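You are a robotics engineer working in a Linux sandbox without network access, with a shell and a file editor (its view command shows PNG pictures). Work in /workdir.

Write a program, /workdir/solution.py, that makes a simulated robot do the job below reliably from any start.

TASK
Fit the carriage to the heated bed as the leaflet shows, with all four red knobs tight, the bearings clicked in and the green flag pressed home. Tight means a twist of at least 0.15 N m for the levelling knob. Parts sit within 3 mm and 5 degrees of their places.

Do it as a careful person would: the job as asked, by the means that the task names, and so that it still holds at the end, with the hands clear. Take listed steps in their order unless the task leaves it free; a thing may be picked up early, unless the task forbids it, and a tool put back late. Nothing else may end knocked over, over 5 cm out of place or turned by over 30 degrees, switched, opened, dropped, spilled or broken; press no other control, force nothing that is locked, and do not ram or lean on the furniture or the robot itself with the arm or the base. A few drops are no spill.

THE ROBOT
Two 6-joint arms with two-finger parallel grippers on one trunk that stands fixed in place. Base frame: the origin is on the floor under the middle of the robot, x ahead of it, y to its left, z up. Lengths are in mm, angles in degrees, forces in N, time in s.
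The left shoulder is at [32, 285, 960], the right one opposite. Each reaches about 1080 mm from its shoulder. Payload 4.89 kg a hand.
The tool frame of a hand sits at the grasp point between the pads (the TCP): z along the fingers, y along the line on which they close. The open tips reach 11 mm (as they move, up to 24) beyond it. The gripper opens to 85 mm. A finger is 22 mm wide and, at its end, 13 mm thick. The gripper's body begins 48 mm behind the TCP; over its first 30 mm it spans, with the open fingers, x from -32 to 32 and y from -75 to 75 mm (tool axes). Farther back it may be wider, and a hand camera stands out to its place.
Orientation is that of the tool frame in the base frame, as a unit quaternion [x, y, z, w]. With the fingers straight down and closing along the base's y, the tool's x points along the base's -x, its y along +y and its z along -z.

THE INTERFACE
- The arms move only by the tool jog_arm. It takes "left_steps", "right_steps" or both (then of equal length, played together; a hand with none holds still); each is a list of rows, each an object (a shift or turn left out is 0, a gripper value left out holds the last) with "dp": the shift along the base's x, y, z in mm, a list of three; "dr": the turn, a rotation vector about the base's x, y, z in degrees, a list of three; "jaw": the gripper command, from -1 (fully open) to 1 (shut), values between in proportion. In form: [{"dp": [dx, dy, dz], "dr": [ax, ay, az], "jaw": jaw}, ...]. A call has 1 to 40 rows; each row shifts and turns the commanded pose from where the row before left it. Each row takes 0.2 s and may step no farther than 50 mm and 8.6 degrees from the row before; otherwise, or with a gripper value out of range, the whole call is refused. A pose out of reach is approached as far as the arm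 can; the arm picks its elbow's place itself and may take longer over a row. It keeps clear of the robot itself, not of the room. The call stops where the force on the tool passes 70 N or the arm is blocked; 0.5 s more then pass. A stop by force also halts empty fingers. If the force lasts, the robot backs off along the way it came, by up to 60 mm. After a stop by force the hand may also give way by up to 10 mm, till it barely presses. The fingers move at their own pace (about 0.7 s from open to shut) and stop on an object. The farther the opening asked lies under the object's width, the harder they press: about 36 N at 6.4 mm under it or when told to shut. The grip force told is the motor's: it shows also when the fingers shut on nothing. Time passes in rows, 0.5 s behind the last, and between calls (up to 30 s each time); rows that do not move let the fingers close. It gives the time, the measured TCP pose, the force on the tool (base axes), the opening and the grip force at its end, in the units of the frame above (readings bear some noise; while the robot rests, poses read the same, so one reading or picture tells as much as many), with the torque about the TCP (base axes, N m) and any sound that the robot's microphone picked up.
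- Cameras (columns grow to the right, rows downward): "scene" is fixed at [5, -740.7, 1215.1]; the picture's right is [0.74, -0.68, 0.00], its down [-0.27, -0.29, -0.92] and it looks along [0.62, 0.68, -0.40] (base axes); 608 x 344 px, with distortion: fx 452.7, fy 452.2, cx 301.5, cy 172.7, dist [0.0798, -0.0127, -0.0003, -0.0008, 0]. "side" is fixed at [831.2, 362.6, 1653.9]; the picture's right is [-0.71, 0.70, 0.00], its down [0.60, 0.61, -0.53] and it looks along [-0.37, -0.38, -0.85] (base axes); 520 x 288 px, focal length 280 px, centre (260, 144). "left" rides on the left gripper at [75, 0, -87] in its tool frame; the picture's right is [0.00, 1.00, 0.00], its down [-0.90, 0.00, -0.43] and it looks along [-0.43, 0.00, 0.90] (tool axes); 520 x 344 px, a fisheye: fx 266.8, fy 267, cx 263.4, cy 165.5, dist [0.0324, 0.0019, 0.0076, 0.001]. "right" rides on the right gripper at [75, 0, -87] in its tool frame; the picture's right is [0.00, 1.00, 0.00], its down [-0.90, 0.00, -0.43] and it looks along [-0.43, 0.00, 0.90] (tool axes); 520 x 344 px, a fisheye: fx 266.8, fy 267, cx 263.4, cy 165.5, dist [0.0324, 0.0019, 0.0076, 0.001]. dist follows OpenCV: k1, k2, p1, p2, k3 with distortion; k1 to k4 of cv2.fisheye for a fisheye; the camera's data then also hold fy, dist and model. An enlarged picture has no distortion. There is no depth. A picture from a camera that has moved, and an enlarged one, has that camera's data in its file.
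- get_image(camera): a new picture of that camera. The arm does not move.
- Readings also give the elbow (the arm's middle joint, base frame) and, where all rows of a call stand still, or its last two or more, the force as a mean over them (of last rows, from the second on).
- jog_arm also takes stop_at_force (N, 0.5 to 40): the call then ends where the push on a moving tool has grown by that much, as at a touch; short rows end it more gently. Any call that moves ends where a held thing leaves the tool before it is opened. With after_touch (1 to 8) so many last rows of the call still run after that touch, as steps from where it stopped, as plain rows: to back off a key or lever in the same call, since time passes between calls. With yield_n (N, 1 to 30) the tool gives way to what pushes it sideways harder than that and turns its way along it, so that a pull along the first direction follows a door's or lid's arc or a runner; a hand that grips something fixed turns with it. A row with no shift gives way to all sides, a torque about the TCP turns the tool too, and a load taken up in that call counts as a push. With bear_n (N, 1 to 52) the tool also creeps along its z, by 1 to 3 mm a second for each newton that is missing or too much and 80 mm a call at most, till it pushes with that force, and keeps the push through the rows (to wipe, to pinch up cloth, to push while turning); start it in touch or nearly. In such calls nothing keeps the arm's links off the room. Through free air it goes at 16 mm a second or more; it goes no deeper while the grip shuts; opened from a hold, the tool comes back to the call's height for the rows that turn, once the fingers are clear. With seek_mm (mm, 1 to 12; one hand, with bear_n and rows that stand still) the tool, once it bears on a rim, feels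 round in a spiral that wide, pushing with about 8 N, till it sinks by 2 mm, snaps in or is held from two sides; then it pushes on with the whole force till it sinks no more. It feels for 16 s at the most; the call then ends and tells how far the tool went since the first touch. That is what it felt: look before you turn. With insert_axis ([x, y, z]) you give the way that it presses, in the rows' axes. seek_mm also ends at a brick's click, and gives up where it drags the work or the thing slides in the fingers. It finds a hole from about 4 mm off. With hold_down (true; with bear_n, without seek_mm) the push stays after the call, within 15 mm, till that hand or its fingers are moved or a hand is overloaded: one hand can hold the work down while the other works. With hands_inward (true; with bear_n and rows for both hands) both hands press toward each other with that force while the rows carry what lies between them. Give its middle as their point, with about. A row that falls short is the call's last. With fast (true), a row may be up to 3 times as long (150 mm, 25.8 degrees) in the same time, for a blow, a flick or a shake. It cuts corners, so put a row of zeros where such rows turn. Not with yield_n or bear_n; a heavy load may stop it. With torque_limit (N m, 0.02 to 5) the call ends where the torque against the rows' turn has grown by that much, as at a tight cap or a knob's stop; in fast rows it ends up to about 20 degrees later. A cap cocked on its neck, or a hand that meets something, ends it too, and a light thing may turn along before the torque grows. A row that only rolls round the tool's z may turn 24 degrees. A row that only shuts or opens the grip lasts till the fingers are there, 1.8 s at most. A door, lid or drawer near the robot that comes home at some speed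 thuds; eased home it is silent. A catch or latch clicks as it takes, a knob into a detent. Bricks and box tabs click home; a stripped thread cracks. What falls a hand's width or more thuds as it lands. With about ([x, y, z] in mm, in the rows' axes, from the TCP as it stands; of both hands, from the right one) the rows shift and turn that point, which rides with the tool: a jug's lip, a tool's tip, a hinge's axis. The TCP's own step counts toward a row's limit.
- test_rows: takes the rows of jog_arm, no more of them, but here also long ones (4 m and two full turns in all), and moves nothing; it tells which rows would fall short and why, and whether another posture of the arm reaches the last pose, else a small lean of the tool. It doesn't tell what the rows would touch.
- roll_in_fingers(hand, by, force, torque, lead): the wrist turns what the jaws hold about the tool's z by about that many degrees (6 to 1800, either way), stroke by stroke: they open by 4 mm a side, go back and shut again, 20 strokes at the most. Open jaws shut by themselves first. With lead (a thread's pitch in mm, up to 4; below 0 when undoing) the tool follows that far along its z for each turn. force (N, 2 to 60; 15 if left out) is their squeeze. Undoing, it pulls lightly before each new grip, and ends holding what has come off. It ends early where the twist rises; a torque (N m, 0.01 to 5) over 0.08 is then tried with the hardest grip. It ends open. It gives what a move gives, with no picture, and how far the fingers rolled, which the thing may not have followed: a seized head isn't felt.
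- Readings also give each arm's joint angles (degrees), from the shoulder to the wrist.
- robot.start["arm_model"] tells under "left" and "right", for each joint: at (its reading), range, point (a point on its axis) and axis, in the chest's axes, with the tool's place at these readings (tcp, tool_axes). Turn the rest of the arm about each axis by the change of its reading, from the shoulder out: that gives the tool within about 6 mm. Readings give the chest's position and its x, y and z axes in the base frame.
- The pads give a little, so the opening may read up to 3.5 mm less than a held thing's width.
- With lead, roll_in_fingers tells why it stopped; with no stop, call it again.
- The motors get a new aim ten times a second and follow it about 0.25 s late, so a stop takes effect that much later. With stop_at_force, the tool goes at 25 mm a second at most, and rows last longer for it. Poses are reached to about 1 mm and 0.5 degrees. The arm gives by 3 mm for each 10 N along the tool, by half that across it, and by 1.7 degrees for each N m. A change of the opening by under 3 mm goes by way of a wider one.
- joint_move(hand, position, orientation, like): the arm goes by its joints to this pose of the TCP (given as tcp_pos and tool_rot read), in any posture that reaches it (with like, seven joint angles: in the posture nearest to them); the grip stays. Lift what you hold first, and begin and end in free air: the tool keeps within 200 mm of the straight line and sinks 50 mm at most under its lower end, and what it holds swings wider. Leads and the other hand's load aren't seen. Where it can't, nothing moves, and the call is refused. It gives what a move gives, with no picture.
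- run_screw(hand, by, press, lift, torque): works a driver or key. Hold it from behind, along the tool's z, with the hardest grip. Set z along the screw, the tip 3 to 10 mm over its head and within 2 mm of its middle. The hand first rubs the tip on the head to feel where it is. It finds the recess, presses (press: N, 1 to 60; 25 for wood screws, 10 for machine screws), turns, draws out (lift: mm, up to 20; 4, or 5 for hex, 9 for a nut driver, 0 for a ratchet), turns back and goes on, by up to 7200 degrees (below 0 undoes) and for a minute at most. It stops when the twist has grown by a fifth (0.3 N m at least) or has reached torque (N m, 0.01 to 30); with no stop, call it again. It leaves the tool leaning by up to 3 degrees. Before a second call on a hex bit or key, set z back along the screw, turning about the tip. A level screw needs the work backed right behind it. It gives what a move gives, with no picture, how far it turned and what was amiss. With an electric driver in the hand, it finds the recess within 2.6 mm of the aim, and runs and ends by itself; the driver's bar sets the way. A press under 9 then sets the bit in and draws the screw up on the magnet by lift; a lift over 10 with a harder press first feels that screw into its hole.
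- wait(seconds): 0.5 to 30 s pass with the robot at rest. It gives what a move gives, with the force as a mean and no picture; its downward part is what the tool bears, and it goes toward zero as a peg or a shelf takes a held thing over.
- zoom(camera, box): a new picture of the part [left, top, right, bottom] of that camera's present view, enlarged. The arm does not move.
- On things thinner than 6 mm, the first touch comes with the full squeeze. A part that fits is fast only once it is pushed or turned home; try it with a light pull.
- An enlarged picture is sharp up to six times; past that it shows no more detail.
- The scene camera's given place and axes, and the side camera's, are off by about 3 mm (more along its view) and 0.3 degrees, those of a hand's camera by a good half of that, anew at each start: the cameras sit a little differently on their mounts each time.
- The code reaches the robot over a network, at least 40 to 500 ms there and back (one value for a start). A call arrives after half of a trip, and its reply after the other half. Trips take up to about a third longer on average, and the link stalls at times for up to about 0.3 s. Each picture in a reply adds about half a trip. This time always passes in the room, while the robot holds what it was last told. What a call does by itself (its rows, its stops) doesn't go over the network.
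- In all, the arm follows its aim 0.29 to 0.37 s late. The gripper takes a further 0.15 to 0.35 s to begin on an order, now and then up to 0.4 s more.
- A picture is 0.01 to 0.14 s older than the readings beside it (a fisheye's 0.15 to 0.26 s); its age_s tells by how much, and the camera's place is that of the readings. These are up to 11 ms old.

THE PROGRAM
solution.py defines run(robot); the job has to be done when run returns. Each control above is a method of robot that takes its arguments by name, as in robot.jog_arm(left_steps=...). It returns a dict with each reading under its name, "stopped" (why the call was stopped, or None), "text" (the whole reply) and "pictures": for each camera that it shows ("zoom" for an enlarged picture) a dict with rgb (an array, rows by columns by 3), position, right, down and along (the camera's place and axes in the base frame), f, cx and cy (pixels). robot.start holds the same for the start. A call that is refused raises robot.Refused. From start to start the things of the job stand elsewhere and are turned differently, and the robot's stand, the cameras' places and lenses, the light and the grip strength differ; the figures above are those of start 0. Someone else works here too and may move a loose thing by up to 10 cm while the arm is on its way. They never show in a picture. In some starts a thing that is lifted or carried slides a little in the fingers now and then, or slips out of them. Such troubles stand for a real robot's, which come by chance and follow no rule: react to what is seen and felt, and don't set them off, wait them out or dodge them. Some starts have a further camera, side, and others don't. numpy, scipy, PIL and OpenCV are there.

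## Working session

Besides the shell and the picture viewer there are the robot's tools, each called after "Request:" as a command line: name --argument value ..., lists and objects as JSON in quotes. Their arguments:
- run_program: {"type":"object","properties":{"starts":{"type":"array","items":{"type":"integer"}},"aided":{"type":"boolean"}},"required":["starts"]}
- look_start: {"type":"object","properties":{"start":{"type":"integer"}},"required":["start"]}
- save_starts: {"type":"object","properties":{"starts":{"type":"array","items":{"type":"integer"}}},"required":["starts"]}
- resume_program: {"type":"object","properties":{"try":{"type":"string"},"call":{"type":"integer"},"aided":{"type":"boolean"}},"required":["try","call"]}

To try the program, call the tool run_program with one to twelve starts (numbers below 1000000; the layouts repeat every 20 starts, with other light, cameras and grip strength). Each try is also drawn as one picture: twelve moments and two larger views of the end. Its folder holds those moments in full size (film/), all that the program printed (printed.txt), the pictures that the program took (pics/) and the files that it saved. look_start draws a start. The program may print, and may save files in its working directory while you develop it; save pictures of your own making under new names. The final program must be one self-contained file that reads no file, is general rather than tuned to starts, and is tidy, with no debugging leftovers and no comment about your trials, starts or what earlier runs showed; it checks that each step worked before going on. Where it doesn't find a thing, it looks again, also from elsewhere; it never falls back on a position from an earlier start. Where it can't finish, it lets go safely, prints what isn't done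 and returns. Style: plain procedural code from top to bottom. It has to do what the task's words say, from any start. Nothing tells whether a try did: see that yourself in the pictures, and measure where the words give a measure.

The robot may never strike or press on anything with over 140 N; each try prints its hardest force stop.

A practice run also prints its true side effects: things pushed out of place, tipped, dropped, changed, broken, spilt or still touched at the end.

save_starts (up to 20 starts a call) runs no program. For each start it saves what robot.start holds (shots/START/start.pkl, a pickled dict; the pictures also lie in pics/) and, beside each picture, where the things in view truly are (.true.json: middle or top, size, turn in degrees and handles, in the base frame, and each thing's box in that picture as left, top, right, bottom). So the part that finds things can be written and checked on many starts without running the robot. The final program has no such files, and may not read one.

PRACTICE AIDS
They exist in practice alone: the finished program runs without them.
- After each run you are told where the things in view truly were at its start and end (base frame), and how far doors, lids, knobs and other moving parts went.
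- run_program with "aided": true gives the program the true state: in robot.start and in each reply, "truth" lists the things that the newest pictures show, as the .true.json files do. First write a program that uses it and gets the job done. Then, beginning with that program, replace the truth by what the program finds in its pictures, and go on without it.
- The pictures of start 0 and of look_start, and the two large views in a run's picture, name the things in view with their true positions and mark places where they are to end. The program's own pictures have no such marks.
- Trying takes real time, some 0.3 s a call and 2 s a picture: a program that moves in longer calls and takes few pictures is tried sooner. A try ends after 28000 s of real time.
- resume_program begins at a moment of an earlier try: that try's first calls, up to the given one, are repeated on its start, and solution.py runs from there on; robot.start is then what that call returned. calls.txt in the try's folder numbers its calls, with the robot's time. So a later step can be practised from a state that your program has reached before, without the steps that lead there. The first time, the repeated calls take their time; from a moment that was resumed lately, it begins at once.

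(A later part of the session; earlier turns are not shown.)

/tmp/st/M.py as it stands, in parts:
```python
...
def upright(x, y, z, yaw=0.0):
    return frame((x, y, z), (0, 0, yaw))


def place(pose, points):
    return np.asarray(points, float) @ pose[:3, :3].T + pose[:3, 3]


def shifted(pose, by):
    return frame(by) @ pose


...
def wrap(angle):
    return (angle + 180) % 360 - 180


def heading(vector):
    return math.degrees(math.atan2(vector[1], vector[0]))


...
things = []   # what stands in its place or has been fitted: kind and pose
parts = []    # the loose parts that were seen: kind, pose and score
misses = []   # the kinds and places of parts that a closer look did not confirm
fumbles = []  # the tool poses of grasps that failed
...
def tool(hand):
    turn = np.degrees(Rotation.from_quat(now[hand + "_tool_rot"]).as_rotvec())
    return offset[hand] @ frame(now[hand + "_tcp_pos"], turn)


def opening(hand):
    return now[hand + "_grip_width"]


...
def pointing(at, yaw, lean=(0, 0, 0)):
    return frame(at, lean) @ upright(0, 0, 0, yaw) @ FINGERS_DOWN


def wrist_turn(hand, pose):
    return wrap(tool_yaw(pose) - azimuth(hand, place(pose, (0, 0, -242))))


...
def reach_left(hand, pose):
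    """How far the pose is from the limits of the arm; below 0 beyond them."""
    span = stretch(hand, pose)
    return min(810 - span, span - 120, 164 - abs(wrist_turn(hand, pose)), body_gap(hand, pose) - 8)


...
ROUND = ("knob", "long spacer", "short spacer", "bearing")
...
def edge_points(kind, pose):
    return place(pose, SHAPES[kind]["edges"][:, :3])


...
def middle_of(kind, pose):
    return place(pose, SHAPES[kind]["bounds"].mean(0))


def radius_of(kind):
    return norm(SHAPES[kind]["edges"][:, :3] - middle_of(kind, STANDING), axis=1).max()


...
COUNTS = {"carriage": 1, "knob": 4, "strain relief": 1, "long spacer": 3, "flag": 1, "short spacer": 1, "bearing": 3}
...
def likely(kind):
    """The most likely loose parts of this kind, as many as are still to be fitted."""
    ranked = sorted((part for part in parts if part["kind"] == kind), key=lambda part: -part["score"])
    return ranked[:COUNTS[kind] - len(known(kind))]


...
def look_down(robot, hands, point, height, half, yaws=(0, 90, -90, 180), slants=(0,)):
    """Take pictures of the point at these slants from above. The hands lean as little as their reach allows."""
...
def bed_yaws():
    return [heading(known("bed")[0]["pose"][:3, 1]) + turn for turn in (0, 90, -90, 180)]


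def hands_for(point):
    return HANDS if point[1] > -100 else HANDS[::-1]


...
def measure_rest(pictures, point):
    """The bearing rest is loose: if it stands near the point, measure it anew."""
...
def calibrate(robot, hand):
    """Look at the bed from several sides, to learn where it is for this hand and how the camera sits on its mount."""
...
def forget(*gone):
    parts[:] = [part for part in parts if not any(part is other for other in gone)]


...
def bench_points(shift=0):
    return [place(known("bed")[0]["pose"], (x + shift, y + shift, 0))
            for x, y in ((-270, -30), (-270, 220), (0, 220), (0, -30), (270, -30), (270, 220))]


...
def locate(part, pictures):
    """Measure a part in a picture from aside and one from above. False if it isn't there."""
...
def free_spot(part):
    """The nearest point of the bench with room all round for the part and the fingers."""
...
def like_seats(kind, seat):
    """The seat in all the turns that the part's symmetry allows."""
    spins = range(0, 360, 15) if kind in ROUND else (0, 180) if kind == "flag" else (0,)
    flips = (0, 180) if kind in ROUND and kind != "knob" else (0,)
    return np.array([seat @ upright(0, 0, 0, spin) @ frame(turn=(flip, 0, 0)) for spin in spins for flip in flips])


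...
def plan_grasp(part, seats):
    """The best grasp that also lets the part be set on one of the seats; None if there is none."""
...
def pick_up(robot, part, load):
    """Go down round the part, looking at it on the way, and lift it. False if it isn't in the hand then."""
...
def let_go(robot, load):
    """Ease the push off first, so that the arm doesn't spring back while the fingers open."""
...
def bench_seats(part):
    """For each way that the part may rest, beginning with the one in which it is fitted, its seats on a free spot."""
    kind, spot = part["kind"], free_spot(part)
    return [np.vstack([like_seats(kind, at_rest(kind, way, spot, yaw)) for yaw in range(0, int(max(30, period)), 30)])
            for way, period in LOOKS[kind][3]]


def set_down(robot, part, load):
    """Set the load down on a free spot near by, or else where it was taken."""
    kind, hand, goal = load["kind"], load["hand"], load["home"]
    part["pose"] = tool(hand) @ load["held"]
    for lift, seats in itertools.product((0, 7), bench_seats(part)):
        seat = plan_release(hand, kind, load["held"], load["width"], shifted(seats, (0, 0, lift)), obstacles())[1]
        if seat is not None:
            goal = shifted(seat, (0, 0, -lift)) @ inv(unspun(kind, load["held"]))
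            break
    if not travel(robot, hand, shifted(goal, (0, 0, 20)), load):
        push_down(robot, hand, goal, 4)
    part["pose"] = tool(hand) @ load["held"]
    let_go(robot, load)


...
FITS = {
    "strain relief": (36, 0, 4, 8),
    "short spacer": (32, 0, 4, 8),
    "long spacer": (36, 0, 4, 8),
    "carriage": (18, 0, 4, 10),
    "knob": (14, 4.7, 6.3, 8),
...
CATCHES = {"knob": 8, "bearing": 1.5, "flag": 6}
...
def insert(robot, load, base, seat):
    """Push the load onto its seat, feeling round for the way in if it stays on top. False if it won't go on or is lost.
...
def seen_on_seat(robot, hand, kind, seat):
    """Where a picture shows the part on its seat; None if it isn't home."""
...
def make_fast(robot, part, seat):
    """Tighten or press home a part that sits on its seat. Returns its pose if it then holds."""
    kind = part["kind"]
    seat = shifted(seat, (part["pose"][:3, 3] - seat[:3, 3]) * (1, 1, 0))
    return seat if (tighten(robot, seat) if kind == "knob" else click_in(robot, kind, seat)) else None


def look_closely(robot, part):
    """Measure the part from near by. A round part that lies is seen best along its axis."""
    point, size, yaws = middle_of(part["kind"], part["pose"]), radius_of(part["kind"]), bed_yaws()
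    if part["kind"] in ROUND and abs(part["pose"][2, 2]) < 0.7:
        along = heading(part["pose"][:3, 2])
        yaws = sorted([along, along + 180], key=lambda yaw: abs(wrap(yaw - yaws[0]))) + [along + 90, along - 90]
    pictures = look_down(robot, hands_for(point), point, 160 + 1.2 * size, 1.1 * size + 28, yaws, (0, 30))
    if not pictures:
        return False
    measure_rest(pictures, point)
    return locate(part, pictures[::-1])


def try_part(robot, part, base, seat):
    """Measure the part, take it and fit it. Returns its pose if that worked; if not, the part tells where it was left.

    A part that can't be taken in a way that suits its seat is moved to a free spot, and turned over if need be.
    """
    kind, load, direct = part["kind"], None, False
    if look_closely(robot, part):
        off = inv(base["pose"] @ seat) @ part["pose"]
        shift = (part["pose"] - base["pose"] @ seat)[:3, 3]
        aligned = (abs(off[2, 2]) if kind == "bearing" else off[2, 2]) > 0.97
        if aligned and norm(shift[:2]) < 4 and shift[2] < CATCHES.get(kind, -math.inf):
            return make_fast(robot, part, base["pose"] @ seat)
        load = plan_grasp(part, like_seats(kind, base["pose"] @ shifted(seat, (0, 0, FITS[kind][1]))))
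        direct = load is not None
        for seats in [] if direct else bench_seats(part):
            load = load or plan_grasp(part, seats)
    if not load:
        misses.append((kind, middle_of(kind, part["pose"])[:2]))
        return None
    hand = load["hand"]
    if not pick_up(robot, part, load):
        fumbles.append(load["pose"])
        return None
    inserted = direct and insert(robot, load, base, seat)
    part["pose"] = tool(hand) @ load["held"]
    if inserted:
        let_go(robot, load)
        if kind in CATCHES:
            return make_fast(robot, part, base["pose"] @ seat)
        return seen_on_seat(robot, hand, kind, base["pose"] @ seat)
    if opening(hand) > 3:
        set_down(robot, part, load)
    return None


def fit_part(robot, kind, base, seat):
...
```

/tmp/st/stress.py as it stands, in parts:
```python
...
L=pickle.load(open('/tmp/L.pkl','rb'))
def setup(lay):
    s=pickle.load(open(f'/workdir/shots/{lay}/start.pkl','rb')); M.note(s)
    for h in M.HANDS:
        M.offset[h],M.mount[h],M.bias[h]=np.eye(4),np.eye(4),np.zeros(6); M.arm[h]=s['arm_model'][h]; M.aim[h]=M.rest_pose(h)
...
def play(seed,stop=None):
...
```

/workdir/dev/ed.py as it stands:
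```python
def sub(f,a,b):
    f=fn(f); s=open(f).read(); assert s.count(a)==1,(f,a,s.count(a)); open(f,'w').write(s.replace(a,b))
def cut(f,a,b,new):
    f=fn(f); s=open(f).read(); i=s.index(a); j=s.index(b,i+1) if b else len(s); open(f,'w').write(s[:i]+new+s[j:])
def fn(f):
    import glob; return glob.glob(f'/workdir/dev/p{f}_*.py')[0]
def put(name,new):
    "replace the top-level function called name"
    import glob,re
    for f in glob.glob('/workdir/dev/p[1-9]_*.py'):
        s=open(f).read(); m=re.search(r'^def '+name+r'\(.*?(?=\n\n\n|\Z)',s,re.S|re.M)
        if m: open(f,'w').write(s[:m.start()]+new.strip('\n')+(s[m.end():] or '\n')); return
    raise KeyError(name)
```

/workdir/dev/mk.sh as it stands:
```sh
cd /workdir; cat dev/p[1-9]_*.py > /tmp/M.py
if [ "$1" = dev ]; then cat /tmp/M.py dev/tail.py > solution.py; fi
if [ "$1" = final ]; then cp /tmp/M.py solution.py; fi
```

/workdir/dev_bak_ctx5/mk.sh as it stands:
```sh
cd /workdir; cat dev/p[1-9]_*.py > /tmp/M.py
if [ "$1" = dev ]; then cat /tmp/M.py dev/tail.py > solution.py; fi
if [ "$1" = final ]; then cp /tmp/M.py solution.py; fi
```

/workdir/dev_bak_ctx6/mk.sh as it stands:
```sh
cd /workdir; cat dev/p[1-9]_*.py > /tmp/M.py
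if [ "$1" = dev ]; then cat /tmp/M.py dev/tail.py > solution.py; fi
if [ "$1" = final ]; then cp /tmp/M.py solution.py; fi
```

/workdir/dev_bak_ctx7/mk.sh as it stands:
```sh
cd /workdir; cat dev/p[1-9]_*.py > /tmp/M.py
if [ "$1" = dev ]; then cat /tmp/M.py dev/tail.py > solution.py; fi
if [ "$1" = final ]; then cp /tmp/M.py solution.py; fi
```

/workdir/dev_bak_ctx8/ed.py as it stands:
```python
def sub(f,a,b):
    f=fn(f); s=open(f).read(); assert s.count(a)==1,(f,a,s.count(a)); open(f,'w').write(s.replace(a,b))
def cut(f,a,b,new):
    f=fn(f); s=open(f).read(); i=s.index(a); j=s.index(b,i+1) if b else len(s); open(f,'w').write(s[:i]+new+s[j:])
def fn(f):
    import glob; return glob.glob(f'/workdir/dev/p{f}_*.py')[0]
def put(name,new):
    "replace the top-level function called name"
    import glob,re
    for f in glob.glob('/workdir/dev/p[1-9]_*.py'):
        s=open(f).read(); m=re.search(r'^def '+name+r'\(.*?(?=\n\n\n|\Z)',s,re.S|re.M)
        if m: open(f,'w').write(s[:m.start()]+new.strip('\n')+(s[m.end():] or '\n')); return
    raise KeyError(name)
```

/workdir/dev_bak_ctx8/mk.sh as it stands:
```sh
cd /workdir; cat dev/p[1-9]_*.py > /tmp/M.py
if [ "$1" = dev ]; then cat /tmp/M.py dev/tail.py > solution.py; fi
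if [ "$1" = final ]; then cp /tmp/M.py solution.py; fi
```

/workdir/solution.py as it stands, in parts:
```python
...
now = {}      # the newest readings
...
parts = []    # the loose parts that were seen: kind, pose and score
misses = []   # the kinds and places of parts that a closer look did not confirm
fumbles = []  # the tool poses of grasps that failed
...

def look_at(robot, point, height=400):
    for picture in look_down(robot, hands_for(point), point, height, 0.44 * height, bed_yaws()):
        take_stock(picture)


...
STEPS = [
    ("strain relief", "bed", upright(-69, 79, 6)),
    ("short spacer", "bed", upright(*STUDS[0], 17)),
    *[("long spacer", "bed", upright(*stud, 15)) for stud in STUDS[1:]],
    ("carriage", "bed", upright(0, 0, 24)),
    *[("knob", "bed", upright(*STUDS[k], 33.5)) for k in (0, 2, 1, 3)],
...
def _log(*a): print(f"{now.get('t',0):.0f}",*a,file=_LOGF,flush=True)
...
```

```bash
cd /workdir; cat > /tmp/e4.py <<'E'
from ed import *
put('look_closely','''
def look_closely(robot, part):
    """Measure the part from near by. A round part that lies is seen best along its axis."""
    point, size, yaws = middle_of(part["kind"], part["pose"]), radius_of(part["kind"]), bed_yaws()
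    if part["kind"] in ROUND and abs(part["pose"][2, 2]) < 0.7:
        along = heading(part["pose"][:3, 2])
        yaws = sorted([along, along + 180], key=lambda yaw: abs(wrap(yaw - yaws[0]))) + [along + 90, along - 90]
    for height in (160, 230, 300):
        pictures = look_down(robot, hands_for(point), point, height + 1.2 * size, 1.1 * size + 28, yaws, (0, 30))
        if pictures:
            measure_rest(pictures, point)
            return locate(part, pictures[::-1])
    return False


def make_room(robot, part):
    """Move the small part that stands nearest to this one to a free spot. True if one was moved."""
    own = edge_points(part["kind"], part["pose"])
    gaps = [(norm(edge_points(kind, other["pose"])[:, None] - own, axis=2).min(), other)
            for kind in COUNTS if kind != "carriage" for other in likely(kind) if other is not part]
    for gap, other in sorted(gaps, key=first):
        load = gap < 30 and look_closely(robot, other) and plan_move(other)
        if load and pick_up(robot, other, load):
            set_down(robot, other, load)
            parts.append(other)
            return True
    return False
''')
put('try_part','''
def try_part(robot, part, base, seat):
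    """Measure the part, take it and fit it. Returns its pose if that worked; if not, the part tells where it was left.

    A part that can't be taken in a way that suits its seat is moved to a free spot, and turned over if need be.
    """
    kind, direct, load = part["kind"], None, None
    if look_closely(robot, part):
        off = inv(base["pose"] @ seat) @ part["pose"]
        shift = (part["pose"] - base["pose"] @ seat)[:3, 3]
        aligned = (abs(off[2, 2]) if kind == "bearing" else off[2, 2]) > 0.97
        if aligned and norm(shift[:2]) < 4 and shift[2] < CATCHES.get(kind, -math.inf):
            return make_fast(robot, part, base["pose"] @ seat)
        direct = plan_grasp(part, like_seats(kind, base["pose"] @ shifted(seat, (0, 0, FITS[kind][1]))))
        load = direct or plan_move(part)
        if not load and make_room(robot, part):
            return None
    if not load:
        misses.append((kind, middle_of(kind, part["pose"])[:2]))
        return None
    hand = load["hand"]
    if not pick_up(robot, part, load):
        fumbles.append(load["pose"])
        return None
    inserted = direct and insert(robot, load, base, seat)
    part["pose"] = tool(hand) @ load["held"]
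    if inserted:
        let_go(robot, load)
        if kind in CATCHES:
            return make_fast(robot, part, base["pose"] @ seat)
        return seen_on_seat(robot, hand, kind, base["pose"] @ seat)
    if opening(hand) > 3:
        set_down(robot, part, load)
    return None
''')
sub(6,'''def set_down(robot, part, load):''','''def plan_move(part):
    """A grasp with which the part can be set down on a free spot; None if there is none."""
    return next(filter(None, (plan_grasp(part, seats) for seats in bench_seats(part))), None)


def set_down(robot, part, load):''')
E
PYTHONPATH=dev python3 /tmp/e4.py; sh dev/mk.sh; cat > /tmp/s2.py <<'E'
import sys; sys.path[:0]=['/tmp','/workdir/dev']
import M,stress as S,numpy as np
from numpy.linalg import inv,norm
print(S.play(27))
for seed in (42,87):
    part,base,seat=S.play(seed,0)
    M.look_closely=lambda r,p:True
    def pick(r,o,l): M.forget(o); return True
    def down(r,o,l):
        s=M.free_spot(o); print('  move',o['kind'],'by',(s-o['pose'][:3,3]).round(),round(l['cost'],1)); o['pose']=M.shifted(o['pose'],(s-o['pose'][:3,3])*(1,1,0))
    M.pick_up,M.set_down=pick,down
    for k in range(3):
        load=M.plan_grasp(part,M.like_seats(part['kind'],base['pose']@seat)); print(seed,load and load['cost'])
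        if load or not M.make_room(None,part): break
E
python3 /tmp/s2.py
cat > /tmp/s3.py <<'E'
import sys,itertools,math; sys.path[:0]=['/tmp','/workdir/dev']
import M,stress as S,numpy as np
from numpy.linalg import inv,norm
S.setup(0)
beds=[(x,y,-90) for x in(295,345,395,445,495,545,595) for y in(-180,-130,-80,20,120,170)]+[(x,y,-135) for x,y in((506,18),(576,88),(647,159),(612,53),(541,124),(682,124),(612,194),(718,230))]+[(x,-y,-45) for x,y in((506,18),(576,88),(647,159),(612,53),(541,124),(682,124),(612,194))]
for x,y,yaw in beds:
    bed=M.upright(x,y,740,yaw)
    M.things[:]=[{'kind':k,'pose':bed} for k in('bench','next workplace','bed')]+[{'kind':k,'pose':bed@p} for k,p in S.L[0]['fx'].items()]
    out=[]
    for h in M.HANDS:
        got=[]; M.look_from=lambda robot,hand,pose,point,half: got.append(pose)
        M.calibrate(None,h); out.append(len(got))
    M.look_from=lambda *a:1
    sv=sum(bool(M.look_down(None,M.hands_for(p),p,400,170,M.bed_yaws())) for p in M.bench_points())
    kn=[]
    for st in M.STUDS:
        mid=M.place(bed,(*st,33.5+20))
        kn.append([round(min(M.reach_left(h,M.pointing(mid+(0,0,z),t-M.wrist_turn(h,M.pointing(mid,0))*1)) for t in(-140,-70,0,70,150) for z in(0,20))) for h in M.HANDS])
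    print((x,y,yaw),'cal',out,'survey',sv,'knobs',[max(k) for k in kn],'' if min(out)>=3 and min(map(max,kn))>0 else '<<<<')
E
python3 /tmp/s3.py
```

```text
["27 lay 18 step 12 bearing look True direct 23.4 at [-231.  331.] yaw 72 [(31, 'leaflet'), (109, 'rest'), (195, 'bed')]"]
42 None
  move flag by [-43.  43.  -0.] 4.4
42 3.175035107457661
87 None
  move long spacer by [-23. -12.  -9.] 3.4
87 4.070269259126498
(295, -180, -90) cal [6, 6] survey 6 knobs [14, 14, -59, 14] <<<<
(295, -130, -90) cal [6, 6] survey 6 knobs [14, 14, -22, 14] <<<<
(295, -80, -90) cal [6, 6] survey 6 knobs [14, 14, 14, 14] 
(295, 20, -90) cal [6, 6] survey 6 knobs [14, 14, 14, 14] 
(295, 120, -90) cal [5, 6] survey 6 knobs [14, 14, 14, -14] <<<<
(295, 170, -90) cal [5, 6] survey 6 knobs [14, 14, 14, -52] <<<<
(345, -180, -90) cal [6, 6] survey 6 knobs [14, 14, -23, 14] <<<<
(345, -130, -90) cal [6, 6] survey 6 knobs [14, 14, 11, 14] 
(345, -80, -90) cal [6, 6] survey 6 knobs [14, 14, 14, 14] 
(345, 20, -90) cal [6, 6] survey 6 knobs [14, 14, 14, 14] 
(345, 120, -90) cal [6, 6] survey 6 knobs [14, 14, 14, 14] 
(345, 170, -90) cal [5, 6] survey 6 knobs [14, 14, 14, -17] <<<<
(395, -180, -90) cal [6, 6] survey 6 knobs [14, 14, 14, 14] 
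(395, -130, -90) cal [6, 6] survey 6 knobs [14, 14, 14, 14] 
(395, -80, -90) cal [6, 6] survey 6 knobs [14, 14, 14, 14] 
(395, 20, -90) cal [6, 6] survey 6 knobs [14, 14, 14, 14] 
(395, 120, -90) cal [6, 6] survey 6 knobs [14, 14, 14, 14] 
(395, 170, -90) cal [6, 6] survey 6 knobs [14, 14, 14, 14] 
(445, -180, -90) cal [6, 6] survey 6 knobs [14, 14, 14, 14] 
(445, -130, -90) cal [6, 6] survey 6 knobs [14, 14, 14, 14] 
(445, -80, -90) cal [6, 6] survey 6 knobs [14, 14, 14, 14] 
(445, 20, -90) cal [6, 6] survey 6 knobs [14, 14, 14, 14] 
(445, 120, -90) cal [6, 6] survey 6 knobs [14, 14, 14, 14] 
(445, 170, -90) cal [6, 6] survey 6 knobs [14, 14, 14, 14] 
(495, -180, -90) cal [6, 6] survey 6 knobs [14, 14, 14, 14] 
(495, -130, -90) cal [6, 6] survey 6 knobs [14, 14, 14, 14] 
(495, -80, -90) cal [6, 6] survey 6 knobs [14, 14, 14, 14] 
(495, 20, -90) cal [6, 6] survey 6 knobs [14, 14, 14, 14] 
(495, 120, -90) cal [6, 6] survey 6 knobs [14, 14, 14, 14] 
(495, 170, -90) cal [6, 6] survey 6 knobs [14, 14, 14, 14] 
(545, -180, -90) cal [6, 6] survey 6 knobs [14, 14, 14, 14] 
(545, -130, -90) cal [6, 6] survey 6 knobs [14, 14, 14, 14] 
(545, -80, -90) cal [6, 6] survey 6 knobs [14, 14, 14, 14] 
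(545, 20, -90) cal [6, 6] survey 6 knobs [14, 14, 14, 14] 
(545, 120, -90) cal [6, 6] survey 6 knobs [14, 14, 14, 14] 
(545, 170, -90) cal [6, 6] survey 6 knobs [14, 14, 14, 14] 
(595, -180, -90) cal [5, 6] survey 6 knobs [14, 14, 14, 14] 
(595, -130, -90) cal [6, 6] survey 6 knobs [14, 14, 14, 14] 
(595, -80, -90) cal [6, 6] survey 6 knobs [14, 14, 14, 14] 
(595, 20, -90) cal [6, 6] survey 6 knobs [14, 14, 14, 14] 
(595, 120, -90) cal [6, 6] survey 6 knobs [14, 14, 14, 14] 
(595, 170, -90) cal [6, 5] survey 6 knobs [14, 14, 14, 14] 
(506, 18, -135) cal [6, 6] survey 6 knobs [14, 14, 14, 14] 
(576, 88, -135) cal [6, 6] survey 6 knobs [14, 14, 14, 14] 
(647, 159, -135) cal [6, 5] survey 6 knobs [14, 14, 14, 14] 
(612, 53, -135) cal [6, 6] survey 6 knobs [14, 14, 14, 14] 
(541, 124, -135) cal [6, 6] survey 6 knobs [14, 14, 14, 14] 
(682, 124, -135) cal [6, 5] survey 6 knobs [14, 14, 14, 14] 
(612, 194, -135) cal [6, 5] survey 6 knobs [14, 14, 14, 14] 
(718, 230, -135) cal [6, 1] survey 6 knobs [14, 14, 14, 14] <<<<
(506, -18, -45) cal [6, 6] survey 6 knobs [14, 14, 14, 14] 
(576, -88, -45) cal [6, 6] survey 6 knobs [14, 14, 14, 14] 
(647, -159, -45) cal [5, 6] survey 6 knobs [14, 14, 14, 14] 
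(612, -53, -45) cal [6, 6] survey 6 knobs [14, 14, 14, 14] 
(541, -124, -45) cal [6, 6] survey 6 knobs [14, 14, 14, 14] 
(682, -124, -45) cal [5, 6] survey 6 knobs [14, 14, 14, 14] 
(612, -194, -45) cal [5, 6] survey 6 knobs [14, 14, 14, 14] 
```

```bash
cd /workdir; cat > /tmp/e5.py <<'E'
from ed import *
put('make_room','''
def make_room(robot, part):
    """Move a small part that stands close to this one to a free spot. True if one was moved."""
    own = edge_points(part["kind"], part["pose"])
    gaps = [(norm(edge_points(kind, other["pose"])[:, None] - own, axis=2).min(), other)
            for kind in COUNTS if kind != "carriage" for other in likely(kind) if other is not part]
    for other in (other for gap, other in sorted(gaps, key=first) if gap < 30):
        load = look_closely(robot, other) and plan_move(other)
        if load and pick_up(robot, other, load):
            set_down(robot, other, load)
            parts.append(other)
            return True
        doubt(other)
    return False
''')
sub(7,'''        misses.append((kind, middle_of(kind, part["pose"])[:2]))
''','''        doubt(part)
''')
sub(5,'''def look_at(robot''','''def doubt(part):
    misses.append((part["kind"], middle_of(part["kind"], part["pose"])[:2]))


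def look_at(robot''')
sub(3,'the kinds and places of parts that a closer look did not confirm','the kinds and places of parts that could not be confirmed or taken there')
E
PYTHONPATH=dev python3 /tmp/e5.py; sh dev/mk.sh dev
cat >> solution.py <<'E'

# ---- practice only: exercise make_room once per kind, use the farther close look, and stop after the spacers
_pg=plan_grasp; _mr=make_room; _ld=look_down; _blocked={'strain relief','short spacer','long spacer'}; _cur=[None]
def plan_grasp(part,seats):
    return None if part is _cur[0] and part['kind'] in _blocked else _pg(part,seats)
def make_room(robot,part):
    r=_mr(robot,part); _log('MAKE ROOM',part['kind'],r); _blocked.discard(part['kind']); return True
def look_down(robot,hands,point,height,half,yaws=(0,90,-90,180),slants=(0,)):
    return [] if len(slants)==2 and height<(290 if now['t']%2<1 else 225) else _ld(robot,hands,point,height,half,yaws,slants)
_tp=try_part
def try_part(robot,part,*a):
    _cur[0]=part; return _tp(robot,part,*a)
del STEPS[5:]
E
python3 - <<'E'
import sys; sys.path[:0]=['/tmp','/workdir/dev']
import stress as S
for k,l in S.L.items():
    print(k,[min((round(float(S.gap(kind,p,ok,op))),ok[:4]) for j,(ok,op) in enumerate(l['parts']) if j>i and ok!='carriage') for i,(kind,p) in enumerate(l['parts'][:3])])
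E
```

```text
18 [(56, 'shor'), (100, 'long'), (22, 'long')]
19 [(46, 'knob'), (40, 'knob'), (86, 'knob')]
0 [(103, 'bear'), (34, 'bear'), (55, 'knob')]
1 [(50, 'knob'), (32, 'long'), (34, 'knob')]
2 [(60, 'bear'), (29, 'knob'), (38, 'bear')]
3 [(38, 'shor'), (60, 'long'), (72, 'knob')]
4 [(31, 'knob'), (58, 'knob'), (35, 'knob')]
5 [(72, 'bear'), (76, 'long'), (30, 'knob')]
6 [(20, 'knob'), (31, 'long'), (25, 'bear')]
7 [(22, 'knob'), (70, 'knob'), (46, 'knob')]
8 [(24, 'flag'), (35, 'knob'), (53, 'long')]
14 [(20, 'knob'), (98, 'flag'), (29, 'flag')]
9 [(25, 'knob'), (45, 'bear'), (141, 'long')]
10 [(15, 'flag'), (20, 'long'), (57, 'long')]
11 [(28, 'knob'), (44, 'long'), (41, 'knob')]
12 [(40, 'long'), (53, 'long'), (67, 'knob')]
13 [(49, 'knob'), (40, 'bear'), (35, 'long')]
15 [(91, 'knob'), (35, 'knob'), (25, 'bear')]
16 [(58, 'shor'), (41, 'knob'), (84, 'flag')]
17 [(41, 'long'), (25, 'knob'), (37, 'long')]
```

Request:
run_program --starts '[10,6,8]'

```text
start 10: the program ran to its end; ended at 542 s after 257 calls; force stops 0; side effects: none; picture: runs/034_start10/film.png
truly, at the start (base frame, mm): strain relief middle [599.0, -157.0, 748.0], turned 84.0 degrees; short spacer middle [514.0, -152.0, 747.0], turned -22.0 degrees; long spacer middle [496.0, -187.0, 749.0], turned 90.0 degrees; long spacer middle [456.0, -174.0, 749.0], turned -140.0 degrees; long spacer middle [519.0, -117.0, 749.0], turned -100.0 degrees; bed carriage middle [446.0, 289.0, 751.0], turned -101.0 degrees; linear bearing middle [579.0, 83.0, 747.0], turned -57.0 degrees; linear bearing middle [598.0, -79.0, 747.0], turned 136.0 degrees; linear bearing middle [709.0, 291.0, 747.0], turned 166.0 degrees; levelling knob middle [371.0, -275.0, 745.0],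 turned -111.0 degrees; levelling knob middle [344.0, -186.0, 745.0], turned -49.0 degrees; levelling knob middle [584.0, -260.0, 745.0], turned -81.0 degrees; levelling knob middle [453.0, -289.0, 745.0], turned 58.0 degrees; end stop flag middle [638.0, -186.0, 758.0], turned 28.0 degrees; bearing rest middle [620.0, 125.0, 749.0], turned -90.0 degrees; heated bed middle [445.0, 20.0, 761.0], turned -90.0 degrees
truly, at the end (base frame, mm): strain relief middle [525.0, 89.0, 754.0], turned -91.0 degrees; short spacer middle [523.0, 98.0, 757.0], turned -138.0 degrees; long spacer middle [367.0, 98.0, 755.0], turned -144.0 degrees; long spacer middle [367.0, -57.0, 755.0], turned -147.0 degrees; long spacer middle [523.0, -58.0, 755.0], turned -110.0 degrees; bed carriage middle [446.0, 289.0, 751.0], turned -101.0 degrees; linear bearing middle [579.0, 83.0, 747.0], turned -57.0 degrees; linear bearing middle [598.0, -79.0, 747.0], turned 136.0 degrees; linear bearing middle [709.0, 291.0, 747.0], turned 166.0 degrees; levelling knob middle [371.0, -275.0, 745.0], turned -111.0 degrees; levelling knob middle [344.0, -186.0, 745.0], turned -49.0 degrees; levelling knob middle [584.0, -260.0, 745.0], turned -81.0 degrees; levelling knob middle [453.0, -289.0, 745.0], turned 58.0 degrees; end stop flag middle [516.0, -240.0, 758.0], turned -30.0 degrees; double gear middle [375.0, 530.0, 749.0], turned -59.0 degrees; gear train base middle [410.0, 730.0, 779.0], turned -90.0 degrees
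All parts are fitted.

start 6: the program ran to its end; ended at 613 s after 250 calls; force stops 0; side effects: none; picture: runs/034_start6/film.png
truly, at the start (base frame, mm): strain relief middle [520.0, -49.0, 748.0], turned 171.0 degrees; short spacer middle [622.0, -59.0, 747.0], turned -136.0 degrees; long spacer middle [516.0, -148.0, 749.0], turned -32.0 degrees; long spacer middle [562.0, -158.0, 749.0], turned -129.0 degrees; long spacer middle [669.0, -63.0, 749.0], turned -62.0 degrees; bed carriage middle [813.0, 350.0, 751.0], turned -48.0 degrees; linear bearing middle [735.0, 45.0, 747.0], turned -138.0 degrees; linear bearing middle [722.0, -48.0, 747.0], turned -171.0 degrees; linear bearing middle [946.0, 277.0, 747.0], turned -11.0 degrees; levelling knob middle [597.0, -117.0, 745.0], turned 135.0 degrees; levelling knob middle [491.0, 77.0, 745.0], turned 151.0 degrees; levelling knob middle [405.0, -13.0, 745.0], turned -46.0 degrees; levelling knob middle [571.0, -12.0, 745.0], turned 33.0 degrees; end stop flag middle [582.0, -219.0, 758.0], turned 150.0 degrees; heated bed middle [647.0, 159.0, 761.0], turned -135.0 degrees; bearing rest middle [845.0, 109.0, 749.0], turned -135.0 degrees
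truly, at the end (base frame, mm): strain relief middle [752.0, 151.0, 754.0], turned -135.0 degrees; short spacer middle [757.0, 159.0, 757.0], turned -41.0 degrees; long spacer middle [647.0, 269.0, 755.0], turned -8.0 degrees; long spacer middle [537.0, 158.0, 755.0], turned -114.0 degrees; long spacer middle [647.0, 48.0, 755.0], turned 30.0 degrees; bed carriage middle [813.0, 350.0, 751.0], turned -48.0 degrees; linear bearing middle [735.0, 45.0, 747.0], turned -138.0 degrees; linear bearing middle [540.0, -75.0, 747.0], turned 150.0 degrees; linear bearing middle [946.0, 277.0, 747.0], turned -11.0 degrees; levelling knob middle [597.0, -117.0, 745.0], turned 135.0 degrees; levelling knob middle [491.0, 77.0, 745.0], turned 151.0 degrees; levelling knob middle [405.0, -13.0, 745.0], turned -46.0 degrees; levelling knob middle [585.0, -5.0, 745.0], turned 12.0 degrees; end stop flag middle [582.0, -219.0, 758.0], turned 150.0 degrees
All parts are fitted.

start 8: the program ran to its end; ended at 581 s after 235 calls; force stops 0; side effects: none; picture: runs/034_start8/film.png
truly, at the start (base frame, mm): strain relief middle [562.0, -161.0, 748.0], turned 76.0 degrees; short spacer middle [441.0, -109.0, 747.0], turned 22.0 degrees; long spacer middle [486.0, -162.0, 749.0], turned 3.0 degrees; long spacer middle [542.0, -93.0, 749.0], turned 42.0 degrees; long spacer middle [609.0, -70.0, 749.0], turned -143.0 degrees; bed carriage middle [740.0, 264.0, 751.0], turned 31.0 degrees; linear bearing middle [708.0, -6.0, 754.0], turned -44.0 degrees; linear bearing middle [944.0, 125.0, 747.0], turned -143.0 degrees; linear bearing middle [801.0, 123.0, 747.0], turned -136.0 degrees; levelling knob middle [400.0, -63.0, 745.0], turned -123.0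 degrees; levelling knob middle [442.0, -223.0, 745.0], turned 75.0 degrees; levelling knob middle [470.0, -18.0, 745.0], turned 69.0 degrees; levelling knob middle [350.0, 4.0, 745.0], turned 144.0 degrees; end stop flag middle [525.0, -122.0, 758.0], turned 52.0 degrees; heated bed middle [576.0, 88.0, 761.0], turned -135.0 degrees; bed leaflet middle [852.0, -175.0, 873.0], turned -147.0 degrees
truly, at the end (base frame, mm): strain relief middle [680.0, 82.0, 754.0], turned -135.0 degrees; short spacer middle [686.0, 88.0, 757.0], turned 64.0 degrees; long spacer middle [575.0, 198.0, 755.0], turned 124.0 degrees; long spacer middle [465.0, 88.0, 755.0], turned 119.0 degrees; long spacer middle [575.0, -22.0, 755.0], turned -128.0 degrees; bed carriage middle [740.0, 264.0, 751.0], turned 31.0 degrees; linear bearing middle [708.0, -6.0, 754.0], turned -44.0 degrees; linear bearing middle [944.0, 125.0, 747.0], turned -143.0 degrees; linear bearing middle [801.0, 123.0, 747.0], turned -136.0 degrees; levelling knob middle [400.0, -63.0, 745.0], turned -123.0 degrees; levelling knob middle [442.0, -223.0, 745.0], turned 75.0 degrees; levelling knob middle [470.0, -18.0, 745.0], turned 69.0 degrees; levelling knob middle [350.0, 4.0, 745.0], turned 144.0 degrees; end stop flag middle [512.0, -217.0, 758.0], turned -1.0 degrees
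All parts are fitted.
```

```bash
cd /workdir; for s in 10 6 8; do echo == $s; grep -E "locate|MAKE|SET DOWN|FAILED|JOG.*(left the|thud)|BLOCKED|pick " runs/034_start$s/log.txt | cut -c1-150 | head -24; done
```

```text
== 10
133   locate strain relief #22 sc 0.68 True [598.6,-156.5,740.0][-0.0,-0.0,84.3] top 756.0 cpu 1
140   locate flag #24 sc 0.57 True [638.1,-186.4,740.0][0.0,-0.0,28.3] top 776.0 cpu 2
159   pick True open 18.1
175   SET DOWN
175 MAKE ROOM strain relief True
175 TRY strain relief FAILED
188   locate strain relief #29 sc 0.62 True [598.5,-156.4,740.0][0.0,0.0,84.0] top 756.0 cpu 1
208   pick True open 14.4
248   locate short spacer #36 sc 0.63 True [514.3,-152.3,747.0][0.0,-0.0,0.0] top 754.0 cpu 1
255   locate long spacer #38 sc 0.74 True [519.5,-116.4,749.0][0.0,-0.0,0.0] top 758.0 cpu 1
274   pick True open 15.9
290   SET DOWN
290 MAKE ROOM short spacer True
290 TRY short spacer FAILED
304   locate short spacer #43 sc 0.45 True [513.5,-152.4,747.0][0.0,-0.0,0.0] top 754.0 cpu 1
322   pick True open 16.1
360   locate long spacer #49 sc 0.76 True [475.9,-120.1,749.0][0.0,-0.0,0.0] top 758.0 cpu 1
360 MAKE ROOM long spacer False
360 TRY long spacer FAILED
372   locate long spacer #52 sc 0.72 True [476.2,-120.2,749.0][-0.0,-0.0,0.0] top 758.0 cpu 2
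390   pick True open 16.0
430   locate long spacer #58 sc 0.81 True [455.5,-173.5,749.0][0.0,-0.0,0.0] top 758.0 cpu 1
448   pick True open 16.1
485   locate long spacer #64 sc 0.76 True [496.1,-187.1,749.0][0.0,0.0,0.0] top 758.0 cpu 2
== 6
166   locate strain relief #21 sc 0.62 True [520.0,-49.0,739.9][0.0,-0.0,171.2] top 755.9 cpu 1
173   locate knob #23 sc 0.81 True [571.2,-11.8,745.4][0.0,0.0,7.4] top 750.9 cpu 2
194   pick True open 40.2
210   SET DOWN
210 MAKE ROOM strain relief True
210 TRY strain relief FAILED
225   locate strain relief #28 sc 0.72 True [520.1,-48.9,739.9][0.0,-0.0,171.3] top 755.9 cpu 1
244   pick True open 14.1
286   locate short spacer #35 sc 0.46 True [622.5,-58.7,746.9][-0.0,0.0,0.0] top 753.9 cpu 1
286 MAKE ROOM short spacer False
286 TRY short spacer FAILED
298   locate short spacer #38 sc 0.36 True [622.5,-58.7,746.9][-0.0,-0.0,0.0] top 753.9 cpu 1
318   pick True open 15.9
359   locate long spacer #44 sc 0.74 True [668.9,-63.1,748.9][-0.0,0.0,0.0] top 757.9 cpu 1
370   locate bearing #46 sc 0.32 True [721.8,-50.4,747.4][-7.3,89.8,7.3] top 754.9 cpu 3
392   pick True open 14.7
410   SET DOWN
410 MAKE ROOM long spacer True
410 TRY long spacer FAILED
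425   locate long spacer #51 sc 0.71 True [668.5,-62.8,748.9][0.0,-0.0,0.0] top 757.9 cpu 1
448   pick True open 15.6
492   locate long spacer #57 sc 0.78 True [562.5,-158.3,748.9][-0.0,0.0,1.3] top 757.9 cpu 1
513   pick True open 16.1
552   locate long spacer #63 sc 0.73 True [516.5,-148.1,748.9][-0.0,0.0,0.0] top 757.9 cpu 2
== 8
164   locate strain relief #22 sc 0.67 True [562.1,-161.0,739.7][0.0,0.0,76.0] top 755.7 cpu 2
173   locate flag #24 sc 0.38 True [525.1,-121.7,739.7][-0.0,0.0,51.5] top 775.7 cpu 3
196   pick True open 17.9
214   SET DOWN
214 MAKE ROOM strain relief True
214 TRY strain relief FAILED
230   locate strain relief #29 sc 0.72 True [562.2,-160.7,739.7][0.0,0.0,75.9] top 755.7 cpu 1
250   pick True open 13.7
294   locate short spacer #36 sc 0.60 True [441.2,-108.8,746.7][-0.0,-0.0,0.0] top 753.7 cpu 2
294 MAKE ROOM short spacer False
294 TRY short spacer FAILED
308   locate short spacer #39 sc 0.38 True [441.5,-109.0,746.7][-0.0,-0.0,0.0] top 753.7 cpu 1
330   pick True open 16.0
376   locate long spacer #45 sc 0.71 True [609.6,-70.2,748.7][-0.0,-0.0,-1.2] top 757.7 cpu 1
376 MAKE ROOM long spacer False
376 TRY long spacer FAILED
389   locate long spacer #48 sc 0.75 True [609.7,-70.0,748.7][-0.0,0.0,-1.2] top 757.7 cpu 2
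410   pick True open 16.1
449   locate long spacer #54 sc 0.78 True [542.9,-92.8,748.7][-0.0,0.0,0.0] top 757.7 cpu 1
471   pick True open 16.1
517   locate long spacer #60 sc 0.75 True [486.5,-161.6,748.7][-0.0,-0.0,-1.2] top 757.7 cpu 2
538   pick True open 15.9
```

```bash
cd /workdir; sh dev/mk.sh final; python3 - <<'E'
import ast,re
src=open('/workdir/solution.py').read(); tree=ast.parse(src)
names=[n.name for n in tree.body if isinstance(n,ast.FunctionDef)]+[t.id for n in tree.body if isinstance(n,ast.Assign) for x in n.targets for t in ast.walk(x) if isinstance(t,ast.Name)]
used={}
for n in ast.walk(tree):
    if isinstance(n,ast.Name) and isinstance(n.ctx,ast.Load): used[n.id]=used.get(n.id,0)+1
print('unused globals',[n for n in names if n not in used])
for f in tree.body:
    if isinstance(f,ast.FunctionDef):
        st={n.id for n in ast.walk(f) if isinstance(n,ast.Name) and isinstance(n.ctx,ast.Store)}|{a.arg for a in f.args.args}
        ld={n.id for n in ast.walk(f) if isinstance(n,ast.Name) and isinstance(n.ctx,ast.Load)}
        u=st-ld-{'_'}
        if u: print(f.name,'unused',u)
        sh=st&set(names)
        if sh: print(f.name,'shadows',sh)
print(len(src.splitlines()),[i for i,l in enumerate(src.splitlines()) if len(l)>120])
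print(re.findall(r'(?i).*\b(?:start \d|trial|debug|run \d|earlier|tried)\b.*',src))
E
```

```text
unused globals ['run']
match_edges shadows {'offset'}
note shadows {'line'}
1677 []
['    A bearing that stays on an end wall of its cradle is tried a little farther along.']
```

```bash
cd /workdir; ls runs/033_start181 runs/033_start181/film | head -40; ls runs/033_start181/pics | head -8; sed -n 225,240p runs/033_start181/calls.txt; cat runs/033_start181/pics/$(ls runs/033_start181/pics | grep json | sed -n 20p) | head -c 700
```

```text
runs/033_start181:
calls.txt
film
film.png
log.txt
pics
printed.txt
rec.pkl
solution.py

runs/033_start181/film:
00_0s.png
01_55s.png
02_98s.png
03_167s.png
04_267s.png
05_416s.png
06_587s.png
07_809s.png
08_999s.png
09_1231s.png
10_1440s.png
11_1743s.png
000_left.json
000_left.png
000_right.json
000_right.png
000_scene.json
000_scene.png
000_side.json
000_side.png
225 492.6 s jog_arm
226 494.3 s jog_arm
227 497.8 s jog_arm
228 497.8 s zoom
229 499.1 s zoom
230 500.7 s jog_arm
231 502.0 s jog_arm
232 503.3 s jog_arm
233 504.6 s jog_arm
234 505.9 s jog_arm
235 507.2 s jog_arm
236 508.6 s jog_arm
237 510.5 s jog_arm
238 527.8 s jog_arm
239 528.9 s jog_arm
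240 530.6 s jog_arm
{"position": [415.4, 242.7, 1141.4], "right": [-0.0015, 1.0, 0.0022], "down": [0.9729, 0.0009, 0.2313], "along": [0.2313, 0.0025, -0.9729], "f": 521.3, "cx": 267.5, "cy": 406.4, "age_s": 0.223}
```

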